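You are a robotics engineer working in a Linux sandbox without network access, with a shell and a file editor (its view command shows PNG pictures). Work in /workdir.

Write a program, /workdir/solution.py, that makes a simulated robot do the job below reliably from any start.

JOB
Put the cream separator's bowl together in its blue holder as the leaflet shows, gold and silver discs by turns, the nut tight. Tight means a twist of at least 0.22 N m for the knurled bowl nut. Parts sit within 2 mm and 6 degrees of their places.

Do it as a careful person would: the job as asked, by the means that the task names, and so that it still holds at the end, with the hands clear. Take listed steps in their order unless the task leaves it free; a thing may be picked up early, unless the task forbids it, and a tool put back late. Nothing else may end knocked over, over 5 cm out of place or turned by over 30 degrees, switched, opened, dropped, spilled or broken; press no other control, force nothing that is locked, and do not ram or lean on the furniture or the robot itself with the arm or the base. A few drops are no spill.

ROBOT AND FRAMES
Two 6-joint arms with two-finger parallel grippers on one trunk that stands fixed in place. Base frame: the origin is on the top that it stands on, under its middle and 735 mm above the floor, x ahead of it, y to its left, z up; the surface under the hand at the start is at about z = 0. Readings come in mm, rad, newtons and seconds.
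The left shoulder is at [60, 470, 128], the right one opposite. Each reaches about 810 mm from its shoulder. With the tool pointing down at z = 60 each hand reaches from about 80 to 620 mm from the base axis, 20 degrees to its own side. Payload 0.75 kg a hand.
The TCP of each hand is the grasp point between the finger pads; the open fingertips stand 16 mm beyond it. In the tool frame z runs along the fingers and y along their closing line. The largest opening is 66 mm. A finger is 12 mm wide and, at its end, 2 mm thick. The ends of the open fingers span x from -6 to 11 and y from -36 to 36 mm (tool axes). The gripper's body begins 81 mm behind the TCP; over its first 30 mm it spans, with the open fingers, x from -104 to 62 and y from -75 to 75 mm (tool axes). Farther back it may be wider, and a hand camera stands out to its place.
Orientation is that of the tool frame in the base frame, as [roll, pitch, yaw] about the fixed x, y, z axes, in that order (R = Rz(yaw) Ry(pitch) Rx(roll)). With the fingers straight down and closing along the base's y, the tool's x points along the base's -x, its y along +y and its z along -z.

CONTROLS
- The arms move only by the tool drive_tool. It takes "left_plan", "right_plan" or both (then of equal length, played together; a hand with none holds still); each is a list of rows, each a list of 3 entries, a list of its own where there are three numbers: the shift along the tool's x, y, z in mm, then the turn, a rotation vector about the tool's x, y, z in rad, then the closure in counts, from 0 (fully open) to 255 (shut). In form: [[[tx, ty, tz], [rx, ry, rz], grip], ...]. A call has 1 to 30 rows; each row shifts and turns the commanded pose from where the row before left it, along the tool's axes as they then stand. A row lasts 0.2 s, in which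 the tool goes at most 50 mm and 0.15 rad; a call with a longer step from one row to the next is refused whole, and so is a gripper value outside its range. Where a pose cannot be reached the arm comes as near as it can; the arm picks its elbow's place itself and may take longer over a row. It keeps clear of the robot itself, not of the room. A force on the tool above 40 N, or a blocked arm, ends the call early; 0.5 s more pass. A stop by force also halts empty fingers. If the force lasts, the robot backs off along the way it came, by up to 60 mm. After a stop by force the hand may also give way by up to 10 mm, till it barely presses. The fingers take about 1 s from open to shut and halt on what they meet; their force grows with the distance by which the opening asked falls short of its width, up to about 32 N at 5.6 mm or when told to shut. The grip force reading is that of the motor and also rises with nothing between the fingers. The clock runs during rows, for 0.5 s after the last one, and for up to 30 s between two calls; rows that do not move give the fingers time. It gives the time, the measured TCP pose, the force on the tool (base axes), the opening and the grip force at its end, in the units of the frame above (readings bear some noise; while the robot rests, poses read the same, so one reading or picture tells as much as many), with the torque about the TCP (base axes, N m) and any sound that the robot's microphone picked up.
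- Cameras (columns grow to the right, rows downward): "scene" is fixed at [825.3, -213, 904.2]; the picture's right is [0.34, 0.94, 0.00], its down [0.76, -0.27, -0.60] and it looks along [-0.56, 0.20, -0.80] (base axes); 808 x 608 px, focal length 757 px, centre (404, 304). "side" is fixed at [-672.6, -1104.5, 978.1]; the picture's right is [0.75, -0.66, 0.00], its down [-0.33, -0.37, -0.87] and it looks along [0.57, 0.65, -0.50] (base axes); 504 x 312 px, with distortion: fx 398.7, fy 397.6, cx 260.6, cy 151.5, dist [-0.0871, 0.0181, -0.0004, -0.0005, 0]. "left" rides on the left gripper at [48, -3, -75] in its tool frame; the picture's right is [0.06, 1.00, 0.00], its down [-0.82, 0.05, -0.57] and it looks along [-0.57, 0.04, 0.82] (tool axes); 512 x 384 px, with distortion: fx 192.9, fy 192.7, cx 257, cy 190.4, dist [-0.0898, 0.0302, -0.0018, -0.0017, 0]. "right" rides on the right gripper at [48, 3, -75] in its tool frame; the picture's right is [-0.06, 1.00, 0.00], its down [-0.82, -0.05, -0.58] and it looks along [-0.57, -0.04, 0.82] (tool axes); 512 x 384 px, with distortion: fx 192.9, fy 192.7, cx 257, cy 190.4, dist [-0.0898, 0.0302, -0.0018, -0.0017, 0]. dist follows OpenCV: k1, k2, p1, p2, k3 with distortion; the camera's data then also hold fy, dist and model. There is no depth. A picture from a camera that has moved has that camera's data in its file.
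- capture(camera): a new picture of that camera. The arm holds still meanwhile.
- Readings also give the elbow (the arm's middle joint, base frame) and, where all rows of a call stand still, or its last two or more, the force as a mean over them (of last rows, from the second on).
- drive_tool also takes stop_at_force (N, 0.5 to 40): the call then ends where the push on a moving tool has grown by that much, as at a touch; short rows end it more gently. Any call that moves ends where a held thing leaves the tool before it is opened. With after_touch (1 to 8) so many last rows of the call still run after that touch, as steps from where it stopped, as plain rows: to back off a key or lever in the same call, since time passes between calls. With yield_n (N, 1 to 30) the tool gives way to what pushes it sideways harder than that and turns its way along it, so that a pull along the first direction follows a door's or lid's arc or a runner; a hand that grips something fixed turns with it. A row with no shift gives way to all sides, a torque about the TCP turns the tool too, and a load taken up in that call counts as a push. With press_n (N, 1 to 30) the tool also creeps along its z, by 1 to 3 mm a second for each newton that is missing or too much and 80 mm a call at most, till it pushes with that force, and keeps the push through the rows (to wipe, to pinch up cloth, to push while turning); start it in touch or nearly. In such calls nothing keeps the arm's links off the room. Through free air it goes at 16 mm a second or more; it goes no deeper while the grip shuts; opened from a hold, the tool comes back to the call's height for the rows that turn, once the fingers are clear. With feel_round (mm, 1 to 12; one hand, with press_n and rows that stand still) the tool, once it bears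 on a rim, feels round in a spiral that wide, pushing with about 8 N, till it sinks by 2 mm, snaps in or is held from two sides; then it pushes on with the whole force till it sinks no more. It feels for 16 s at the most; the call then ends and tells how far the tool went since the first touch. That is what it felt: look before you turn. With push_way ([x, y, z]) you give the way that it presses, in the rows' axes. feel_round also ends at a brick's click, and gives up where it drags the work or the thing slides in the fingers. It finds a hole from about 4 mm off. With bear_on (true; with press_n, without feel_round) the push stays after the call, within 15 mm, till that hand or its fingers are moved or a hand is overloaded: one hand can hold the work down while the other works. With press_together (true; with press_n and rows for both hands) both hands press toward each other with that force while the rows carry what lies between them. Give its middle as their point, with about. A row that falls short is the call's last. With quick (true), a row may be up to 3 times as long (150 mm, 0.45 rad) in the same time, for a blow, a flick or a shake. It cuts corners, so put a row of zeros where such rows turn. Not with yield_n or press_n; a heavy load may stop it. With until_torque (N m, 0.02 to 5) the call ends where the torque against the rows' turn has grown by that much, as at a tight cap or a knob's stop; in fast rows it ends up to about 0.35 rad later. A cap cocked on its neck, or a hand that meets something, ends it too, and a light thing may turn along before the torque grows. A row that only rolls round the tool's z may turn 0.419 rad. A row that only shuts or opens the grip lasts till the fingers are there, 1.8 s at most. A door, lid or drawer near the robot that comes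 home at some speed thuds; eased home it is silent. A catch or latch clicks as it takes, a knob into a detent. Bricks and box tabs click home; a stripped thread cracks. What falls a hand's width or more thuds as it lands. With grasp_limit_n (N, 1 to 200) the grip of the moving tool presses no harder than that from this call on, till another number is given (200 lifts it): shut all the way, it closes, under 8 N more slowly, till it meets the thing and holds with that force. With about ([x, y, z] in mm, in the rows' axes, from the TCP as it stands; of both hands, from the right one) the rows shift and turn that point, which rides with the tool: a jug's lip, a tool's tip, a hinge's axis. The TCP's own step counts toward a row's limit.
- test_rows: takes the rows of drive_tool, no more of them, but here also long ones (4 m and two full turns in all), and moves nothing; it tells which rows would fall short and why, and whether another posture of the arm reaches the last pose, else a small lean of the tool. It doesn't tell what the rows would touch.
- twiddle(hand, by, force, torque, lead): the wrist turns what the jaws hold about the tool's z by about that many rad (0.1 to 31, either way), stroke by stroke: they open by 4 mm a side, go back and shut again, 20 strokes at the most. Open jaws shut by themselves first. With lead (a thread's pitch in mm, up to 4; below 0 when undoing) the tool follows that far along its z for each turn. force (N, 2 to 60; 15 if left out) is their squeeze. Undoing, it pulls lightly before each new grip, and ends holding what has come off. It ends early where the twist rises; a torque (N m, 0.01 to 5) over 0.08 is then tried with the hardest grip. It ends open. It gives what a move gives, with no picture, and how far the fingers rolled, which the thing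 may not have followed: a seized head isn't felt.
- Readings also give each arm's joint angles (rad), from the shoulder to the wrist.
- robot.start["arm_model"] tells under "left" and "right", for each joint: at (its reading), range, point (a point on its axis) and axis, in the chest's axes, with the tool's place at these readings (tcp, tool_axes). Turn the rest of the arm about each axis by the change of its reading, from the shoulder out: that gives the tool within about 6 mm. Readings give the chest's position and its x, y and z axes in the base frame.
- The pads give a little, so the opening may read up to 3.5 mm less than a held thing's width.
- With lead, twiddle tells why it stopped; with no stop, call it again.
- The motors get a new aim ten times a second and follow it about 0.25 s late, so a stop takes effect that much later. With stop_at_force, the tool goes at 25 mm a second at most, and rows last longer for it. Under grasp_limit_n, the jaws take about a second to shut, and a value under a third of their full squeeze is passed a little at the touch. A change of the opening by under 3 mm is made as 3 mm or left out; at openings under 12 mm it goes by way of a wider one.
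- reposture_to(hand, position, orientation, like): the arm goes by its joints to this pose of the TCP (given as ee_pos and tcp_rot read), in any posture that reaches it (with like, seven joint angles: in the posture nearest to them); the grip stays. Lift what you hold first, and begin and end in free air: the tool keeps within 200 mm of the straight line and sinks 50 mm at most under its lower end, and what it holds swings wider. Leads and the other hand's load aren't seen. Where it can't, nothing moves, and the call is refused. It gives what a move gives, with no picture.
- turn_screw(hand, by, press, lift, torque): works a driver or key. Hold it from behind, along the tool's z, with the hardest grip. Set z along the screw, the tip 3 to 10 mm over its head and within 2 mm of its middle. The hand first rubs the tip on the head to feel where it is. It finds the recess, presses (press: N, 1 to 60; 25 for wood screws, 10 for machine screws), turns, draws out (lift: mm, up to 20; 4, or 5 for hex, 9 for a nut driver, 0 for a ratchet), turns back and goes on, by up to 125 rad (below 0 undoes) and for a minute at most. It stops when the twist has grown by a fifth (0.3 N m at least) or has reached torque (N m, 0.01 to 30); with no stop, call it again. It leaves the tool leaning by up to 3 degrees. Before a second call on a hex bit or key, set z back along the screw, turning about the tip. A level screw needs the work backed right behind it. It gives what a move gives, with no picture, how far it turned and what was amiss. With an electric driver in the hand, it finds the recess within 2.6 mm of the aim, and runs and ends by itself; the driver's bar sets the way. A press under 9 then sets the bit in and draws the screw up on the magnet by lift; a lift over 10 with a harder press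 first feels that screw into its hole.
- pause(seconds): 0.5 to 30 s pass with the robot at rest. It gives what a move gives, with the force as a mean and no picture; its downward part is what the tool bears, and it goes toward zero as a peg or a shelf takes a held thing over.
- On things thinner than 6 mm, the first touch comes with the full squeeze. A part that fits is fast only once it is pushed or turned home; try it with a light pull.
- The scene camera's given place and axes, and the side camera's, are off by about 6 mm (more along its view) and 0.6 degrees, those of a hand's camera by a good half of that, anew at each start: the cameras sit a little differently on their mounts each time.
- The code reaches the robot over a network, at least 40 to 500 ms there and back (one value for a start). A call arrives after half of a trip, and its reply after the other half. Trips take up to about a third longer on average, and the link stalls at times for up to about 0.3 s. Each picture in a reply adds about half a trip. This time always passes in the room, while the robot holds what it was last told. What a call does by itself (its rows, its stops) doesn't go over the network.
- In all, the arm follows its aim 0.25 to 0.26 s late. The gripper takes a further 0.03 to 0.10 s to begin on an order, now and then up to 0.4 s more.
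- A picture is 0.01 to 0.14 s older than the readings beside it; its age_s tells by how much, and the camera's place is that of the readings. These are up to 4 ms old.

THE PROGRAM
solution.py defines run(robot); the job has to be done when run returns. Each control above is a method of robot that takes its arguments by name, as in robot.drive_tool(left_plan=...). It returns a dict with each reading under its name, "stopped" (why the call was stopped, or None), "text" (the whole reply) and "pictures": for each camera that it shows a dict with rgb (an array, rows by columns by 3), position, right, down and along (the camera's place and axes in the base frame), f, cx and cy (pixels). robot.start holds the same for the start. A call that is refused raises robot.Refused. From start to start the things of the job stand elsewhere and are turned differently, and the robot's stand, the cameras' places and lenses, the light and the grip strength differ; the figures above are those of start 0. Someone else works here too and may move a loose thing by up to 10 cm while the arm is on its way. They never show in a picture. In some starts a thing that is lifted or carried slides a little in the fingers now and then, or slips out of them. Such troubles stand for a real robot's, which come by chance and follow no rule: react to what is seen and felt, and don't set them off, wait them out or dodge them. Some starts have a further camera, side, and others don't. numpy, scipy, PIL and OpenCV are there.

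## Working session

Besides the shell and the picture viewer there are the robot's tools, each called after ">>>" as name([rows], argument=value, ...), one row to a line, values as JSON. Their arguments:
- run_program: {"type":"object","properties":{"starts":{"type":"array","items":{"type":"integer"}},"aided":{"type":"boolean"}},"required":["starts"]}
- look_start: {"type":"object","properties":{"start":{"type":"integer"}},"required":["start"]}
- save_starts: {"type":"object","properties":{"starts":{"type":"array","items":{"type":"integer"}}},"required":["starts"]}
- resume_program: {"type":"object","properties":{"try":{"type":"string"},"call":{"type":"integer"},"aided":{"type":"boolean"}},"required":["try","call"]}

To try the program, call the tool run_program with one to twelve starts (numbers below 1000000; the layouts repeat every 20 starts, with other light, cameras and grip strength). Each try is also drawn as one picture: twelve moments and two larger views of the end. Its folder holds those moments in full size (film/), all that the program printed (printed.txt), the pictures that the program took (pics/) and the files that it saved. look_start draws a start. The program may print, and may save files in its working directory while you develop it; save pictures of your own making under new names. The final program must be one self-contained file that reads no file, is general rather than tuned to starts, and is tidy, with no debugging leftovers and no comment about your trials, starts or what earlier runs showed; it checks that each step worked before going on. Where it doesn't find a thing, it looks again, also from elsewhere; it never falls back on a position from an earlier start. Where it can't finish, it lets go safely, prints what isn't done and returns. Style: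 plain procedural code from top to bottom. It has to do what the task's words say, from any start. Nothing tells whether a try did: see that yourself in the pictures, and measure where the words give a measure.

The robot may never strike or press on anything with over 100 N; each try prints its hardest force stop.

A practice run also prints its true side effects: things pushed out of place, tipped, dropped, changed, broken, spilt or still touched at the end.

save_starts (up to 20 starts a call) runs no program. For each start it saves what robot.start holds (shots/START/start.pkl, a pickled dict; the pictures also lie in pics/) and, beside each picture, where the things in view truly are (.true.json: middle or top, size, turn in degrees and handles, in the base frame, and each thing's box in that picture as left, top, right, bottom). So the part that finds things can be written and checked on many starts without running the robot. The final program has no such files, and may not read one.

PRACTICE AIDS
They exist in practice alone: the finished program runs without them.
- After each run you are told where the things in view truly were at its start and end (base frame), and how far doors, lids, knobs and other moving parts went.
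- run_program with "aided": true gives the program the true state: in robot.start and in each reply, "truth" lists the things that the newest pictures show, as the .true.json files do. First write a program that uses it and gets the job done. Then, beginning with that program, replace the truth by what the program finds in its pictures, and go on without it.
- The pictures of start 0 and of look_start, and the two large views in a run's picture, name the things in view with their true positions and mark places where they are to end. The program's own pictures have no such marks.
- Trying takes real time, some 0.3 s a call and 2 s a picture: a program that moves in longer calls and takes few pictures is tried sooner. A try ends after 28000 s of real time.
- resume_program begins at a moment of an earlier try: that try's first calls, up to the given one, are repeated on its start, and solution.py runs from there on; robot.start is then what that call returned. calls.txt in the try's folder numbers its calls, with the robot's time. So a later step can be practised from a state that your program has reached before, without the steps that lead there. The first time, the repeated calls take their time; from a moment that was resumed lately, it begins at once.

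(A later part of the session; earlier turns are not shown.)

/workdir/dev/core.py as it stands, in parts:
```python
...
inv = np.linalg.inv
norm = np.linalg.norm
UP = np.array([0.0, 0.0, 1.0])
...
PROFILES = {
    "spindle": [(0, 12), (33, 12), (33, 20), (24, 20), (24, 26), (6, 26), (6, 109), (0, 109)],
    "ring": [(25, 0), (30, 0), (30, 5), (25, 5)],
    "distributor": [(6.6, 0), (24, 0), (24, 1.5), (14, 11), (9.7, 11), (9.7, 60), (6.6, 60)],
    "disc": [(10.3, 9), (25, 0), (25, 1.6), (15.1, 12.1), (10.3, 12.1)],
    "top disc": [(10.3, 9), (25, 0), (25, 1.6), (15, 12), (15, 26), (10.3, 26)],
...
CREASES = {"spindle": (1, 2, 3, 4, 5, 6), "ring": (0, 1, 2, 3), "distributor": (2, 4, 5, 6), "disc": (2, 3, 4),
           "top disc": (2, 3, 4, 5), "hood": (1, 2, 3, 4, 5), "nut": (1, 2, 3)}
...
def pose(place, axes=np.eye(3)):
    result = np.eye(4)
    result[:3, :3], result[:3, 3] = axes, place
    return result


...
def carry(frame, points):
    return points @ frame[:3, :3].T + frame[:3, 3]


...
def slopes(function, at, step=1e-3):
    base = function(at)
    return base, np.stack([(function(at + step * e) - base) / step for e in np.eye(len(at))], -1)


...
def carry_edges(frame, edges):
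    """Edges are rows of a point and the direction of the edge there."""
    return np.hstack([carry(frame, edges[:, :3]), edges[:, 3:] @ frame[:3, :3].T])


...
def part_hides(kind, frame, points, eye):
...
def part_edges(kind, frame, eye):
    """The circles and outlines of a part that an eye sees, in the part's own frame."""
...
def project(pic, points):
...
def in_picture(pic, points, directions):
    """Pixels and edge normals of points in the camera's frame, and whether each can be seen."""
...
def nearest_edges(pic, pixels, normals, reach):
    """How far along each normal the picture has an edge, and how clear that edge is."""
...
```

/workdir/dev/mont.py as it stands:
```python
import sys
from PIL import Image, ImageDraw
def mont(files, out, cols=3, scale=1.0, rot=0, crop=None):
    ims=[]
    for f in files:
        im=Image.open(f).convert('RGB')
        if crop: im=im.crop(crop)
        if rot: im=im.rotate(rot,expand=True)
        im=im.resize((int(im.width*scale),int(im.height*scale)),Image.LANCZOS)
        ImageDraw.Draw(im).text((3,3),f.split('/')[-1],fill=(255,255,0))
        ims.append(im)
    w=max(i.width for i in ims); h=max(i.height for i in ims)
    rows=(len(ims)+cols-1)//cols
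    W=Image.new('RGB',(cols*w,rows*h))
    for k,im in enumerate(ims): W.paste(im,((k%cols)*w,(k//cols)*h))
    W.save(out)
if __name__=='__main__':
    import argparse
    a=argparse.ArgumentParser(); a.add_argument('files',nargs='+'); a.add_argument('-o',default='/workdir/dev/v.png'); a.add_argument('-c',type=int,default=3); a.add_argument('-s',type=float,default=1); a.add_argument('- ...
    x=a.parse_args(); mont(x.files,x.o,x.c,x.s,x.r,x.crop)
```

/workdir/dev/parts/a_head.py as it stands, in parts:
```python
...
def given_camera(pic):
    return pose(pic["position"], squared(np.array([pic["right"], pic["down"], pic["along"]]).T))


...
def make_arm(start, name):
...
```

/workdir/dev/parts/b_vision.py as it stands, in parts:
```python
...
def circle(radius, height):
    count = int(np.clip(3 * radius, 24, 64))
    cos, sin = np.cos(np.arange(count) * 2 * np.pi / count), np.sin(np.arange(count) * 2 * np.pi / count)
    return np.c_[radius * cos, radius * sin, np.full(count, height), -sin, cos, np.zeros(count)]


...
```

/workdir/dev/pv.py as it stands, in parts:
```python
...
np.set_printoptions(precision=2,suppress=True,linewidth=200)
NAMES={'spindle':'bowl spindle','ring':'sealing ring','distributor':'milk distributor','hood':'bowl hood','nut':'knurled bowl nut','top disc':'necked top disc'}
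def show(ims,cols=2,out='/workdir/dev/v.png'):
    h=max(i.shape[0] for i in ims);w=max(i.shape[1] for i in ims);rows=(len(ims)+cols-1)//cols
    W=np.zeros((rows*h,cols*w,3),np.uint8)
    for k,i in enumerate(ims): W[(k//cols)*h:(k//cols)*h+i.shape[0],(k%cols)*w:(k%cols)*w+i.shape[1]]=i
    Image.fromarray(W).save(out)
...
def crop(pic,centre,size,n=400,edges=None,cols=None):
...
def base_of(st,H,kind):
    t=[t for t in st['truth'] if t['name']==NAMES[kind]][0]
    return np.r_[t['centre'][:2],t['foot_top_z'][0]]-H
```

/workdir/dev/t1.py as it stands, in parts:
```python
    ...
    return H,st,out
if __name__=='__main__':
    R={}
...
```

View /workdir/dev/v.png

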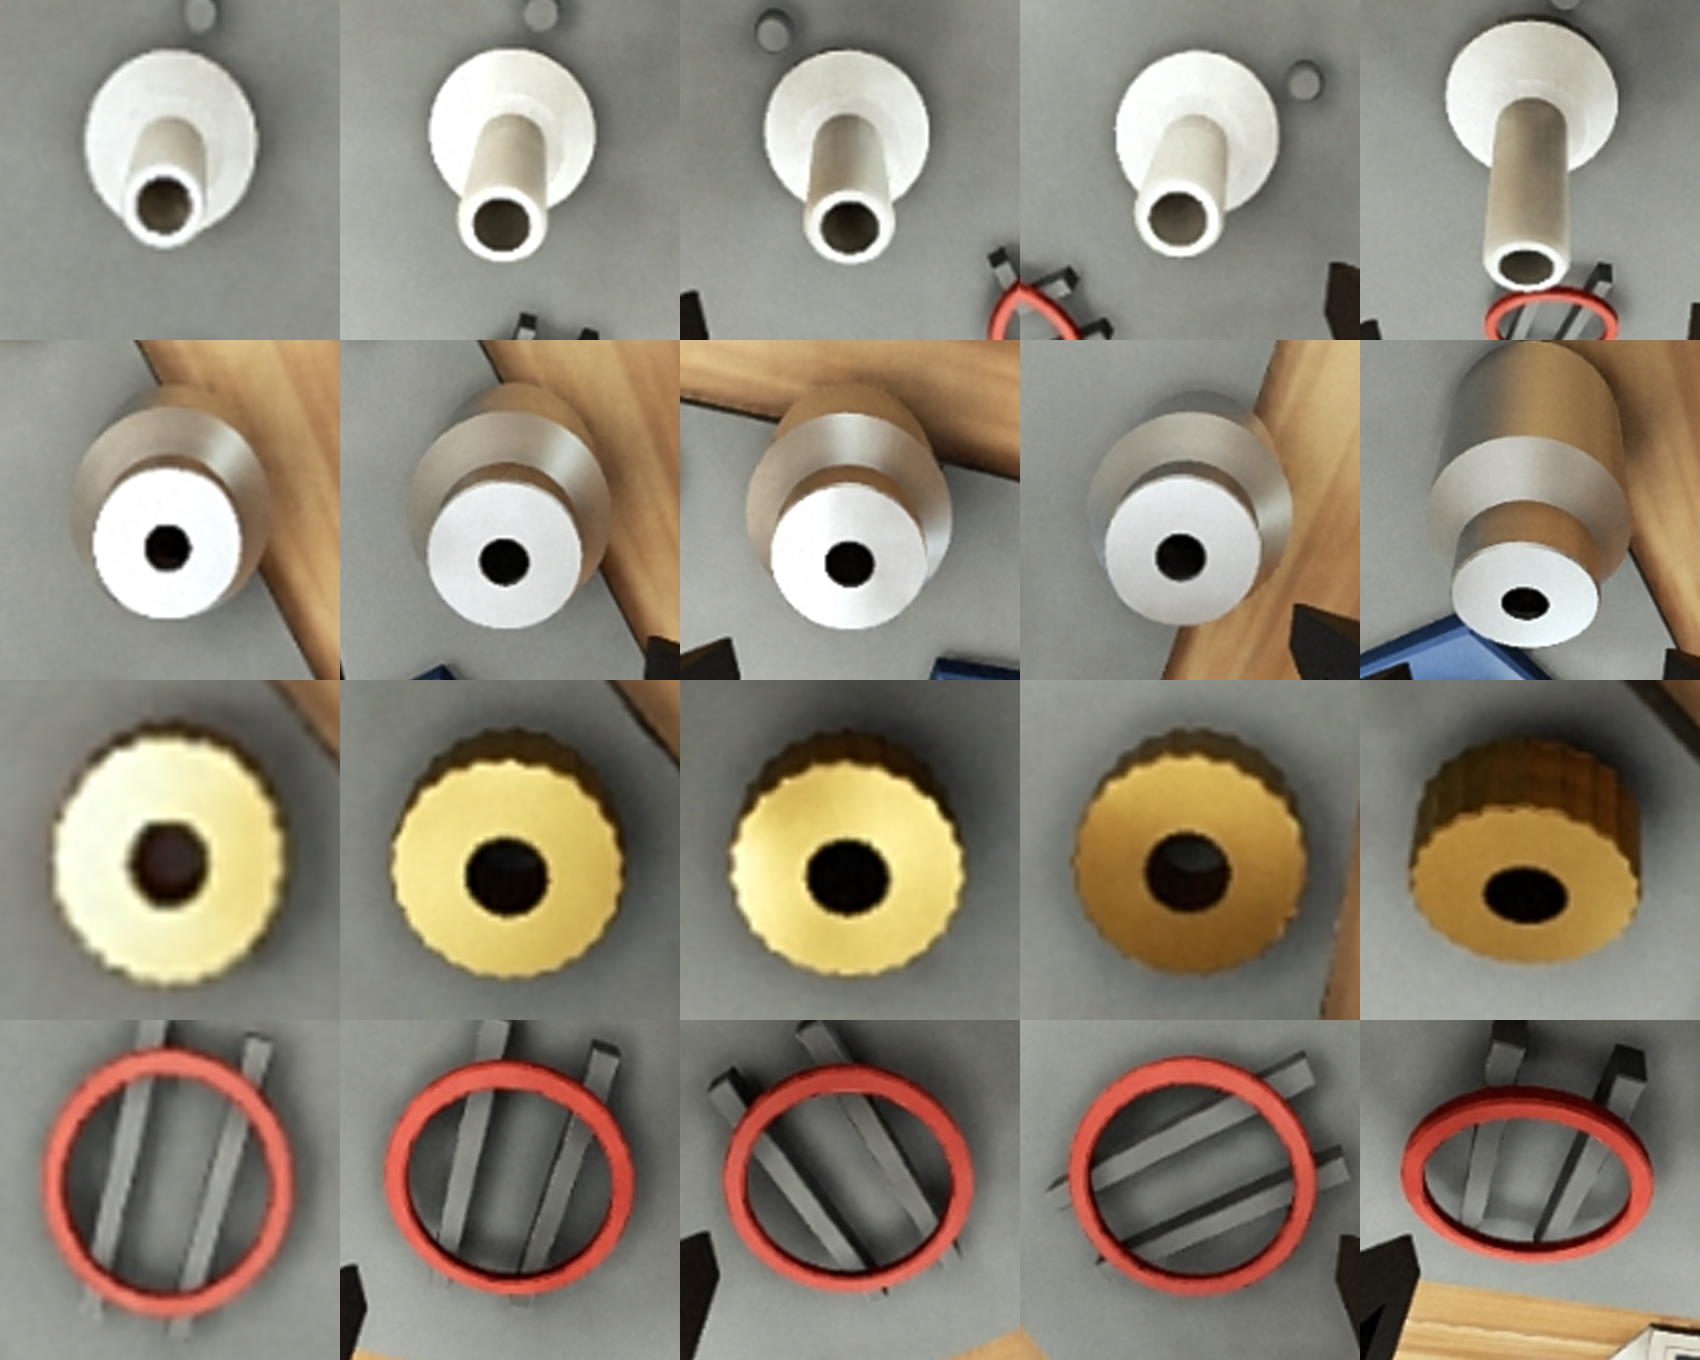

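```bash
cd /workdir/dev; cat > pf.py <<'E'
from pv import *
import core
R=pickle.load(open('t1.pkl','rb'))
def fit_profile(kind,make,p0,creases,tag=None,zz=30,sz=50,reaches=(4,3,2,2,1.5,1.5,1.2,1.2),maxd=230):
    core.CREASES[kind]=creases
    runs=list(R);p=np.r_[p0,np.zeros(2*len(runs))].astype(float);n=len(p0);p00=p.copy()
    views=[]
    for i,run in enumerate(runs):
        H,st,V=R[run];b=base_of(st,H,kind)
        views+=[(i,b,pic) for e,pic in V if e['tag']==(tag or NAMES[kind]) and norm(pic['pose'][:3,3]-b)<maxd]
    def edges(p,i,b,eye,counts=None):
        prof=make(*p[:n]);core.PROFILES[kind]=prof;F=pose(b+np.r_[p[n+2*i:n+2*i+2],0])
        x,y,z=carry(inv(F),eye);out=[];a=np.arange(48)*2*np.pi/48;c,s=np.cos(a),np.sin(a)
        for k in creases: r,h=prof[k];out.append(np.c_[r*c,r*s,0*c+h,-s,c,0*c])
        for k,((r0,z0),(r1,z1)) in enumerate(zip(prof,prof[1:])):
            q0=make(*p00[:n]);big=q0[k+1][1]-q0[k][1]
            if big<=4: continue
            cos=np.clip((r0+(r1-r0)*(z-z0)/(z1-z0))/np.hypot(x,y),-1,1);m=int(big/2.5);t=(np.arange(m)[:,None]+.5)/m
            for ang in np.arctan2(y,x)+np.arccos(cos)*np.array([-1,1]):
                o=np.array([np.cos(ang),np.sin(ang),0]);A=r0*o+z0*UP;B=r1*o+z1*UP
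                out.append(np.c_[A+t*(B-A)+(0 if abs(cos)<1 else 1e4),np.tile((B-A)/norm(B-A),(m,1))])
        E=np.vstack(out);return carry_edges(F,E),F
    for reach in reaches:
        rows=[];off=[];tr=[]
        for i,b,pic in views:
            eye=pic['pose'][:3,3];view=inv(pic['pose']);E,F=edges(p,i,b,eye)
            px,nm,ok=in_picture(pic,*np.hsplit(carry_edges(view,E),2));ok&=~part_hides(kind,F,E[:,:3],eye)&(np.abs(E[:,0])<5e3)
            if not ok.any():continue
            o,c=nearest_edges(pic,px[ok],nm[ok],reach)
            rows.append(slopes(lambda v:(project(pic,carry(view,edges(v,i,b,eye)[0][ok,:3]))*nm[ok]).sum(1),p)[1]);off.append(o);tr.append(c)
        rows=np.vstack(rows);off=np.concatenate(off);tr=np.concatenate(tr);step=0*p
        for _ in range(6):
            w=tr/(1+((off-rows@step)/(.25*reach))**2)/(.5*reach)**2
            I=rows.T@(w[:,None]*rows)+np.eye(len(p))*.3;step=np.linalg.solve(I,rows.T@(w*off)-.3*(p-p00))
        p+=step
    print(kind,'support %.2f'%np.mean(tr*(np.abs(off-rows@step)<.8)));print(' p',p);print(' sd',np.sqrt(np.diag(inv(I))));core.PROFILES[kind]=make(*p[:n]);print(' ',[(round(r,1),round(z,1)) for r,z in np.array(make(*p[:n])).tolist()])
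    ims=[]
    for i,b,pic in views:
        F=pose(b+np.r_[p[n+2*i:n+2*i+2],0]);ims.append(crop(pic,b+[0,0,zz],sz,400,[carry_edges(F,part_edges(kind,F,pic['pose'][:3,3]))]))
    return ims
if __name__=='__main__':
    ims=[]
    ims+=fit_profile('spindle',lambda R,a,b,r,c,s,t,u:[(0,a),(R,a),(R,b),(r,b),(r,c),(s,c),(s,93),(u,t),(0,t)],[33,12,20,24,24.5,6,109,5.5],(1,2,3,4,5,7),zz=50,sz=65,maxd=300)[-4:]
    ims+=fit_profile('distributor',lambda R,a,r,b,s,c,u,t,h:[(h,0),(R,0),(R,a),(r,b),(s,b),(s,c),(u,t),(h,t)],[24,1.5,14,11,9.7,57,8.3,60,6.6],(2,4,5,6,7),zz=28,sz=45)[-4:]
    ims+=fit_profile('hood',lambda R,a,r,b,t,h:[(h,0),(R,0),(R,a),(r,b),(r,t),(h,t)],[30.5,50,20,62,74.5,6.6],(1,2,3,4,5),zz=36,sz=55)[-4:]
    ims+=fit_profile('nut',lambda R,t,h:[(h,0),(R,0),(R,t),(h,t)],[16.7,17,6],(1,2,3),zz=8,sz=26)[-2:]
    ims+=fit_profile('ring',lambda R,a,t,h:[(h,a),(R,a),(R,t),(h,t)],[30,0,5,25],(0,1,2,3),zz=2,sz=42)[-2:]
    show(ims,4)
E
python pf.py
```

```text
spindle support 0.78
 p [ 32.81  10.94  19.05  24.38  25.28   5.77 109.4    5.02   0.35   0.2    0.02   0.09]
 sd [0.03 0.12 0.07 0.03 0.08 0.02 0.04 0.03 0.03 0.03 0.03 0.03]
  [(0.0, 10.9), (32.8, 10.9), (32.8, 19.0), (24.4, 19.0), (24.4, 25.3), (5.8, 25.3), (5.8, 93.0), (5.0, 109.4), (0.0, 109.4)]
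distributor support 0.83
 p [24.24  4.13 14.   13.41  9.95 58.98  9.09 60.76  6.01  0.28  0.06 -0.15 -0.46]
 sd [0.04 0.14 1.83 0.17 0.03 0.16 0.03 0.06 0.03 0.04 0.03 0.04 0.03]
  [(6.0, 0.0), (24.2, 0.0), (24.2, 4.1), (14.0, 13.4), (10.0, 13.4), (10.0, 59.0), (9.1, 60.8), (6.0, 60.8)]
hood support 0.79
 p [30.51 49.01 20.14 58.62 74.86  6.1   0.23  0.56 -0.1   0.02]
 sd [0.03 0.12 0.03 0.14 0.06 0.03 0.04 0.04 0.03 0.03]
  [(6.1, 0.0), (30.5, 0.0), (30.5, 49.0), (20.1, 58.6), (20.1, 74.9), (6.1, 74.9)]
nut support 0.75
 p [16.34 17.4   5.73  0.11  0.28 -0.05 -0.18]
 sd [0.03 0.07 0.03 0.05 0.05 0.05 0.04]
  [(5.7, 0.0), (16.3, 0.0), (16.3, 17.4), (5.7, 17.4)]
ring support 0.88
 p [29.95  1.17  4.57 25.07  0.31  0.12 -0.04 -0.35]
 sd [0.03 0.08 0.07 0.03 0.05 0.03 0.05 0.03]
  [(25.1, 1.2), (30.0, 1.2), (30.0, 4.6), (25.1, 4.6)]
```

View /workdir/dev/v.png

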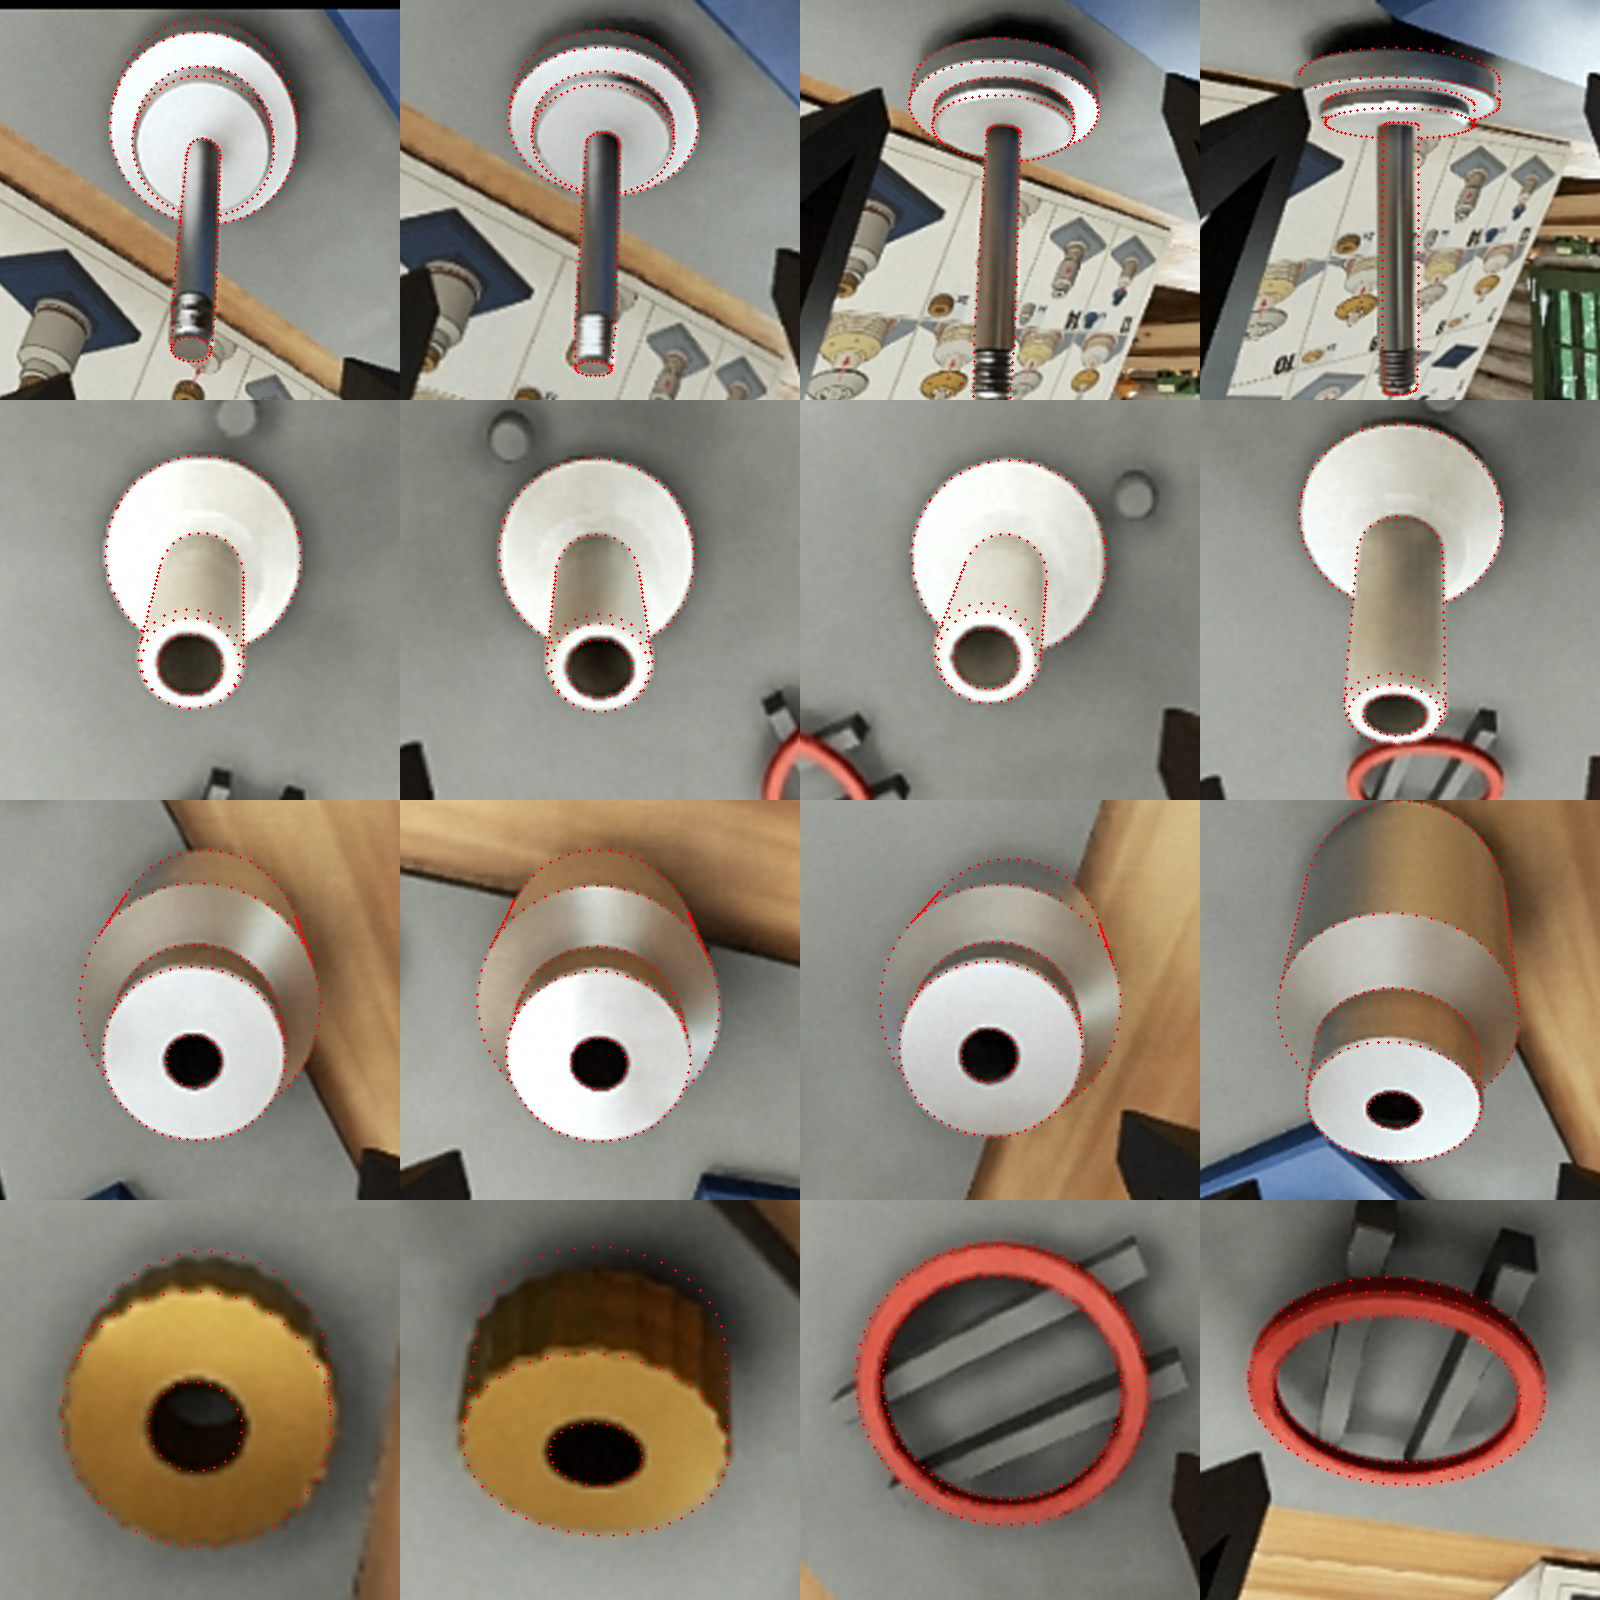

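```bash
cd /workdir/dev; cat > pf2.py <<'E'
from pf import *
ims=[]
ims+=fit_profile('nut',lambda R,a,t,h:[(h,0),(10,0),(10,a),(R,a),(R,t),(h,t)],[16.5,4,17,6],(3,4,5),zz=8,sz=26)[-1:]
ims+=fit_profile('spindle',lambda R,a,b,r,c,r2,c2,s,t,u:[(0,a),(R,a),(R,b),(r,b),(r,c),(r2,c2),(s,c2),(s,107.5),(u,t),(0,t)],[33,11,19,24.5,23.5,23,25,5.8,109,5],(1,2,3,4,5,6,8),zz=20,sz=45,maxd=300)[-2:]
ims+=fit_profile('top disc',lambda R,a,r,b,r2,t,h:[(h,9),(R,0),(R,a),(r,b),(r2,t),(h,t)],[25,1.6,15,12,15,26,10.3],(2,3,4,5),tag='discs',zz=12,sz=36,maxd=330)[-5:]
show(ims,4)
E
python pf2.py; ls /workdir/runs/002_start0 /workdir/runs/002_start0/pics
```

```text
nut support 0.85
 p [16.4   4.08 17.46  5.72  0.03  0.29 -0.13 -0.24]
 sd [0.03 0.16 0.07 0.03 0.05 0.04 0.05 0.04]
  [(5.7, 0.0), (10.0, 0.0), (10.0, 4.1), (16.4, 4.1), (16.4, 17.5), (5.7, 17.5)]
spindle support 0.81
 p [ 32.8   10.93  19.2   24.59  23.48  22.39  25.18   5.77 109.4    5.03   0.32   0.24   0.01   0.09]
 sd [0.03 0.12 0.07 0.03 0.09 0.03 0.06 0.02 0.04 0.03 0.03 0.03 0.03 0.02]
  [(0.0, 10.9), (32.8, 10.9), (32.8, 19.2), (24.6, 19.2), (24.6, 23.5), (22.4, 25.2), (5.8, 25.2), (5.8, 107.5), (5.0, 109.4), (0.0, 109.4)]
top disc support 0.98
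 p [24.99  2.11 14.7  11.9  15.04 26.13 10.18 -0.21  0.12 -0.18  0.03]
 sd [0.03 0.1  0.07 0.15 0.03 0.06 0.03 0.05 0.03 0.05 0.03]
  [(10.2, 9.0), (25.0, 0.0), (25.0, 2.1), (14.7, 11.9), (15.0, 26.1), (10.2, 26.1)]
/workdir/runs/002_start0:
calls.txt
film
film.png
pics
printed.txt
solution.py

/workdir/runs/002_start0/pics:
000_left.json
000_left.png
000_right.json
000_right.png
000_scene.json
000_scene.png
000_side.json
000_side.png
003_right.json
003_right.png
006_right.json
006_right.png
008_right.json
008_right.png
010_right.json
010_right.png
012_right.json
012_right.png
015_right.json
015_right.png
018_right.json
018_right.png
023_right.json
023_right.png
028_right.json
028_right.png
033_right.json
033_right.png
038_right.json
038_right.png
042_right.json
042_right.png
047_right.json
047_right.png
052_right.json
052_right.png
057_right.json
057_right.png
060_left.json
060_left.png
062_left.json
062_left.png
065_left.json
065_left.png
067_left.json
067_left.png
068_scene.json
068_scene.png
```

View /workdir/dev/v.png

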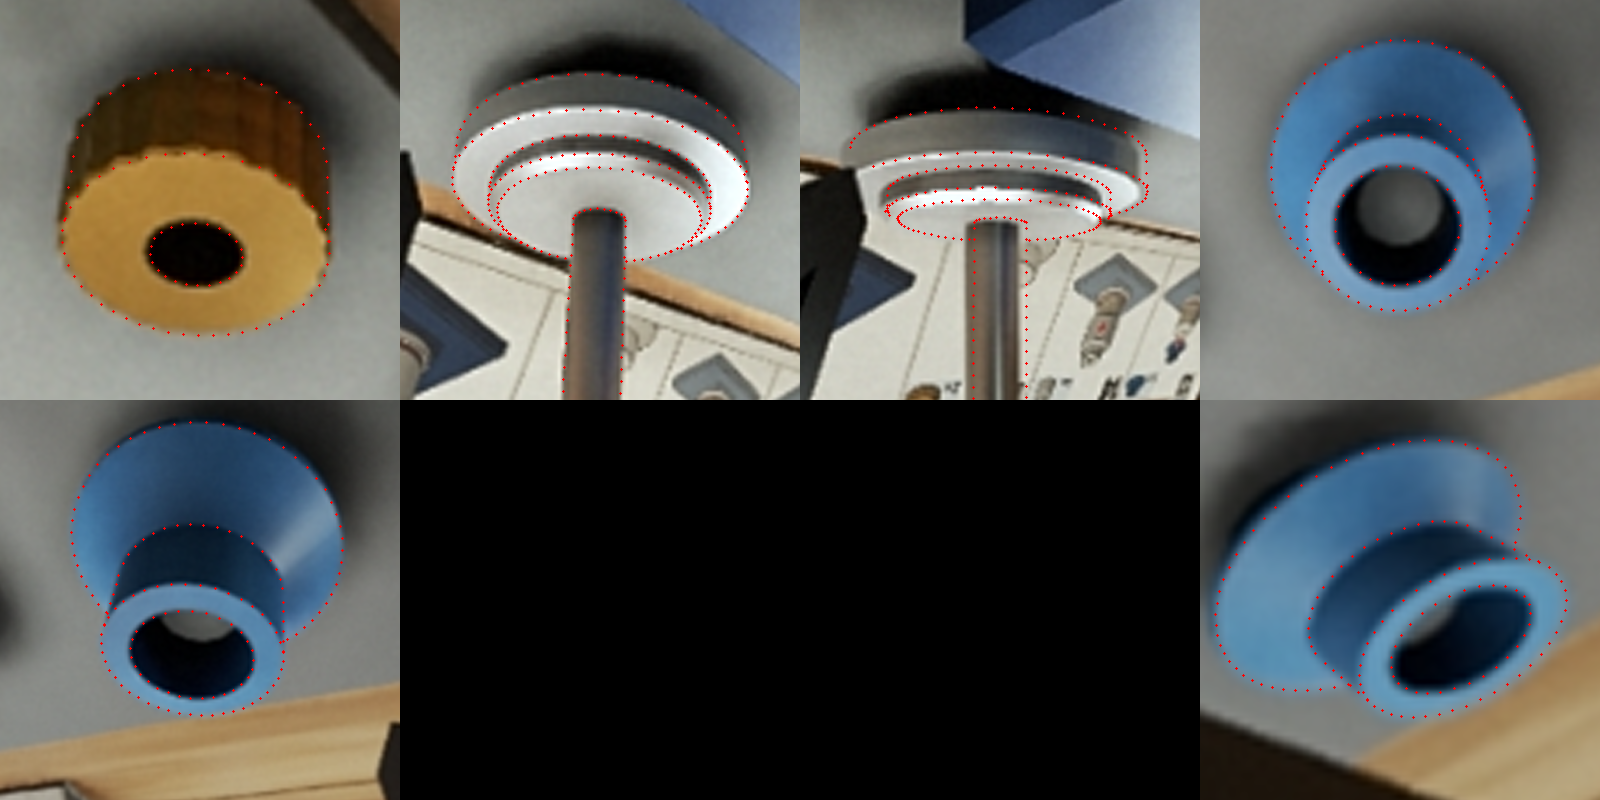

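```bash
cd /workdir/dev; python - <<'E'
from pv import *
R=pickle.load(open('t1.pkl','rb'));H,st,V=R['004_start9']
L=pickle.load(open('/workdir/runs/003_start0/log.pkl','rb'))
print([(i,e['c'],e['tag']) for i,e in enumerate(L) if e['kind']=='pic'])
E
ls -la /workdir/pics /workdir/shots/9/pics; python mont.py /workdir/shots/{1,2,7,10}/pics/*side.png -c 2 -s 1.6 2>&1 | tail -1
```

```text
[(4, 'left', 'holder'), (6, 'left', 'holder'), (8, 'left', 'holder'), (10, 'left', 'holder'), (12, 'left', 'holder'), (14, 'left', 'holder'), (16, 'left', 'holder'), (18, 'left', 'holder'), (20, 'left', 'holder'), (22, 'left', 'holder'), (24, 'left', 'holder'), (26, 'left', 'holder'), (28, 'left', 'holder'), (30, 'left', 'holder'), (32, 'left', 'discs'), (34, 'left', 'discs'), (36, 'left', 'discs'), (38, 'left', 'discs'), (40, 'left', 'discs'), (42, 'left', 'discs'), (44, 'left', 'discs'), (46, 'left', 'discs'), (48, 'left', 'discs'), (50, 'left', 'discs'), (52, 'left', 'discs'), (54, 'left', 'discs'), (57, 'right', 'holder'), (59, 'right', 'holder'), (61, 'right', 'holder'), (63, 'right', 'holder'), (65, 'right', 'holder'), (67, 'right', 'holder'), (69, 'right', 'holder'), (71, 'right', 'holder'), (73, 'right', 'holder'), (75, 'right', 'holder'), (77, 'right', 'holder'), (79, 'right', 'holder'), (81, 'right', 'holder'), (83, 'right', 'holder'), (85, 'scene', None)]
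/workdir/pics:
total 8
drwxr-xr-x 2 agent agent 4096 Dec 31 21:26 .
drwxr-xr-x 7 agent agent 4096 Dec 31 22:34 ..

/workdir/shots/9/pics:
total 1712
drwxr-xr-x 2 agent agent   4096 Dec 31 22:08 .
drwxr-xr-x 3 agent agent   4096 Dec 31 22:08 ..
-rw-r--r-- 1 agent agent    275 Jan  1  1970 000_left.json
-rw-r--r-- 1 agent agent 267907 Jan  1  1970 000_left.png
-rw-r--r-- 1 agent agent   2626 Jan  1  1970 000_left.true.json
-rw-r--r-- 1 agent agent    277 Jan  1  1970 000_right.json
-rw-r--r-- 1 agent agent 289584 Jan  1  1970 000_right.png
-rw-r--r-- 1 agent agent   2655 Jan  1  1970 000_right.true.json
-rw-r--r-- 1 agent agent    198 Jan  1  1970 000_scene.json
-rw-r--r-- 1 agent agent 870205 Jan  1  1970 000_scene.png
-rw-r--r-- 1 agent agent   2727 Jan  1  1970 000_scene.true.json
-rw-r--r-- 1 agent agent    275 Jan  1  1970 000_side.json
-rw-r--r-- 1 agent agent 278461 Jan  1  1970 000_side.png
-rw-r--r-- 1 agent agent   2726 Jan  1  1970 000_side.true.json
```

```bash
cd /workdir/dev; python - <<'E'
from pv import *
import glob
fs=sorted(glob.glob('/workdir/shots/*/pics/000_side.png'),key=lambda f:int(f.split('/')[3]));print([f.split('/')[3] for f in fs])
R=pickle.load(open('t1.pkl','rb'));ims=[]
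for run in R:
  H,st,V=R[run]
  vs=[p for e,p in V if e['tag']=='bowl spindle']
  ims.append(cv2.resize(vs[-2]['rgb'][::-1,::-1],None,fx=1.8,fy=1.8,interpolation=cv2.INTER_CUBIC))
show(ims,2)
E
ls /workdir/runs/002_start0/film | head -20
```

```text
['0', '1', '2', '3', '4', '5', '6', '7', '8', '9', '10', '11', '12', '13', '14', '15', '16', '17', '18', '19']
00_0s.png
01_5s.png
02_12s.png
03_18s.png
04_24s.png
05_30s.png
06_41s.png
07_48s.png
08_53s.png
09_60s.png
10_63s.png
11_63s.png
```

View /workdir/dev/v.png

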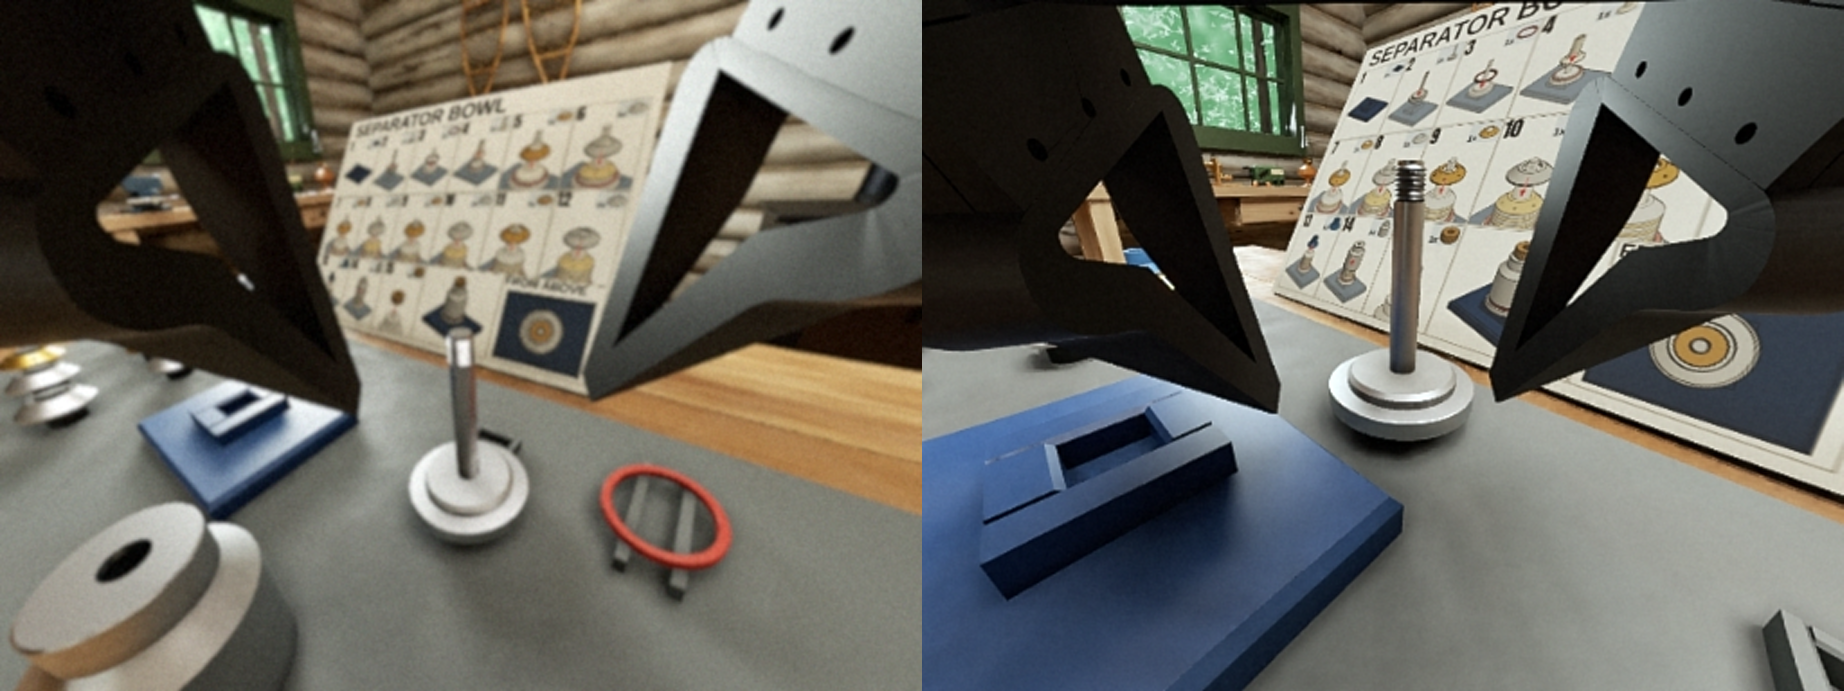

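```bash
cd /workdir/dev; python - <<'E'
from pv import *
R=pickle.load(open('t1.pkl','rb'));H,st,V=R['004_start9']
for h in('left','right'):
    a=make_arm(st,h);print(a['range'].T,a['axis'],a['at'])
ims=[]
for s in (0,1,3,5,9,12,14,17):
    st=pickle.load(open(f'/workdir/shots/{s}/start.pkl','rb'));p=st['pictures']['side'];C=given_camera(p)
    import json
    T=json.load(open(f'/workdir/shots/{s}/pics/000_scene.true.json'));T=T if isinstance(T,list) else list(T.values())[0]
    hy=[t for t in T if 'holder' in t['name']][0]['centre'][1]
    im=cv2.resize(p['rgb'],None,fx=2,fy=2,interpolation=cv2.INTER_CUBIC)
    for y in(-200,200):
        for z in range(0,301,20):
            q=project(p,carry(inv(C),np.array([525+.3*z,hy+y,z])))*2;cv2.circle(im,tuple(q.astype(int)),2,(255,0,0),-1)
    c=(project(p,carry(inv(C),np.array([500,hy,100.])))*2).astype(int);x0=np.clip(c[0]-200,0,608);y0=np.clip(c[1]-170,0,284)
    ims.append(im[y0:y0+340,x0:x0+400])
show(ims,4)
E
```

```text
[[-3.05 -1.82  0.03 -3.05 -1.83 -3.05]
 [ 3.05  1.22  3.11  3.05  2.2   3.05]] [[ 0.    0.   -1.  ]
 [ 0.77  0.63  0.  ]
 [ 0.77  0.63  0.  ]
 [-0.62  0.76 -0.2 ]
 [ 0.77  0.63 -0.  ]
 [ 0.01 -0.02  1.  ]] [0.89 0.21 1.16 0.   1.79 0.88]
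[[-3.05 -1.82  0.03 -3.05 -1.83 -3.05]
 [ 3.05  1.22  3.11  3.05  2.2   3.05]] [[ 0.    0.    1.  ]
 [-0.76  0.65  0.  ]
 [-0.76  0.65  0.  ]
 [ 0.64  0.76  0.13]
 [-0.76  0.64  0.  ]
 [-0.01 -0.01 -1.  ]] [0.87 0.09 1.35 0.   1.72 0.86]Traceback (most recent call last):
  File "<stdin>", line 10, in <module>
TypeError: 'float' object is not iterable
```

View /workdir/dev/v.png

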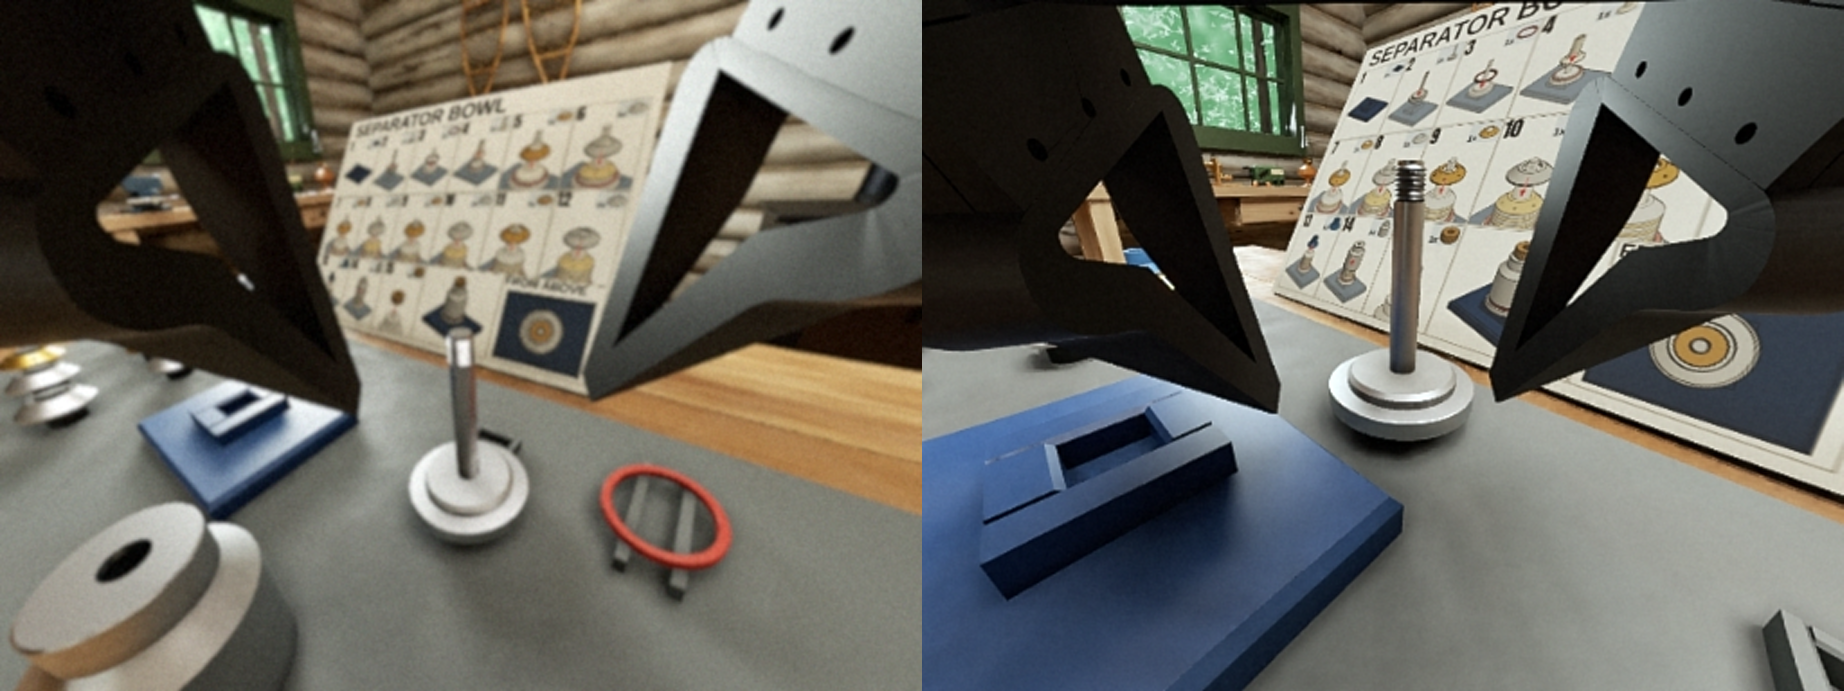

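```bash
cd /workdir/dev; head -c 600 /workdir/shots/0/pics/000_scene.true.json; echo; python - <<'E'
from pv import *
import json
def truth(s):
    T=json.load(open(f'/workdir/shots/{s}/pics/000_scene.true.json'))
    return [v for v in T.values() if isinstance(v,list) and isinstance(v[0],dict)][0]
ims=[]
for s in (0,1,3,5,9,12,14,17):
    st=pickle.load(open(f'/workdir/shots/{s}/start.pkl','rb'));p=st['pictures']['side'];C=given_camera(p)
    hy=[t for t in truth(s) if 'holder' in t['name']][0]['centre'][1]
    im=cv2.resize(p['rgb'],None,fx=2,fy=2,interpolation=cv2.INTER_CUBIC)
    for y in(-200,200):
        for z in range(0,301,20):
            q=project(p,carry(inv(C),np.array([525+.3*z,hy+y,z])))*2;cv2.circle(im,tuple(q.astype(int)),2,(255,0,0),-1)
    c=(project(p,carry(inv(C),np.array([500,hy,100.])))*2).astype(int);x0=np.clip(c[0]-200,0,608);y0=np.clip(c[1]-170,0,284)
    ims.append(im[y0:y0+340,x0:x0+400])
show(ims,4)
E
```

```text
{"time_s": 0.0, "things": [{"name": "bowl spindle", "centre": [464.0, -147.0, 64.0], "size": [66.0, 66.0, 109.0], "yaw": 66.0, "tilt": 0, "foot_top_z": [9.0, 118.0], "box": [317, 459, 373, 524]}, {"name": "sealing ring", "centre": [415.0, -260.0, 22.0], "size": [60.0, 60.0, 5.0], "yaw": -90.0, "tilt": 0, "foot_top_z": [19.0, 24.0], "box": [219, 467, 269, 516]}, {"name": "milk distributor", "centre": [353.0, -391.0, 39.0], "size": [48.0, 48.0, 60.0], "yaw": -34.0, "tilt": 0, "foot_top_z": [9.0, 69.0], "box": [107, 456, 150, 503]}, {"name": "pipped disc", "centre": [340.0, 270.0, 32.0], "size": 
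```

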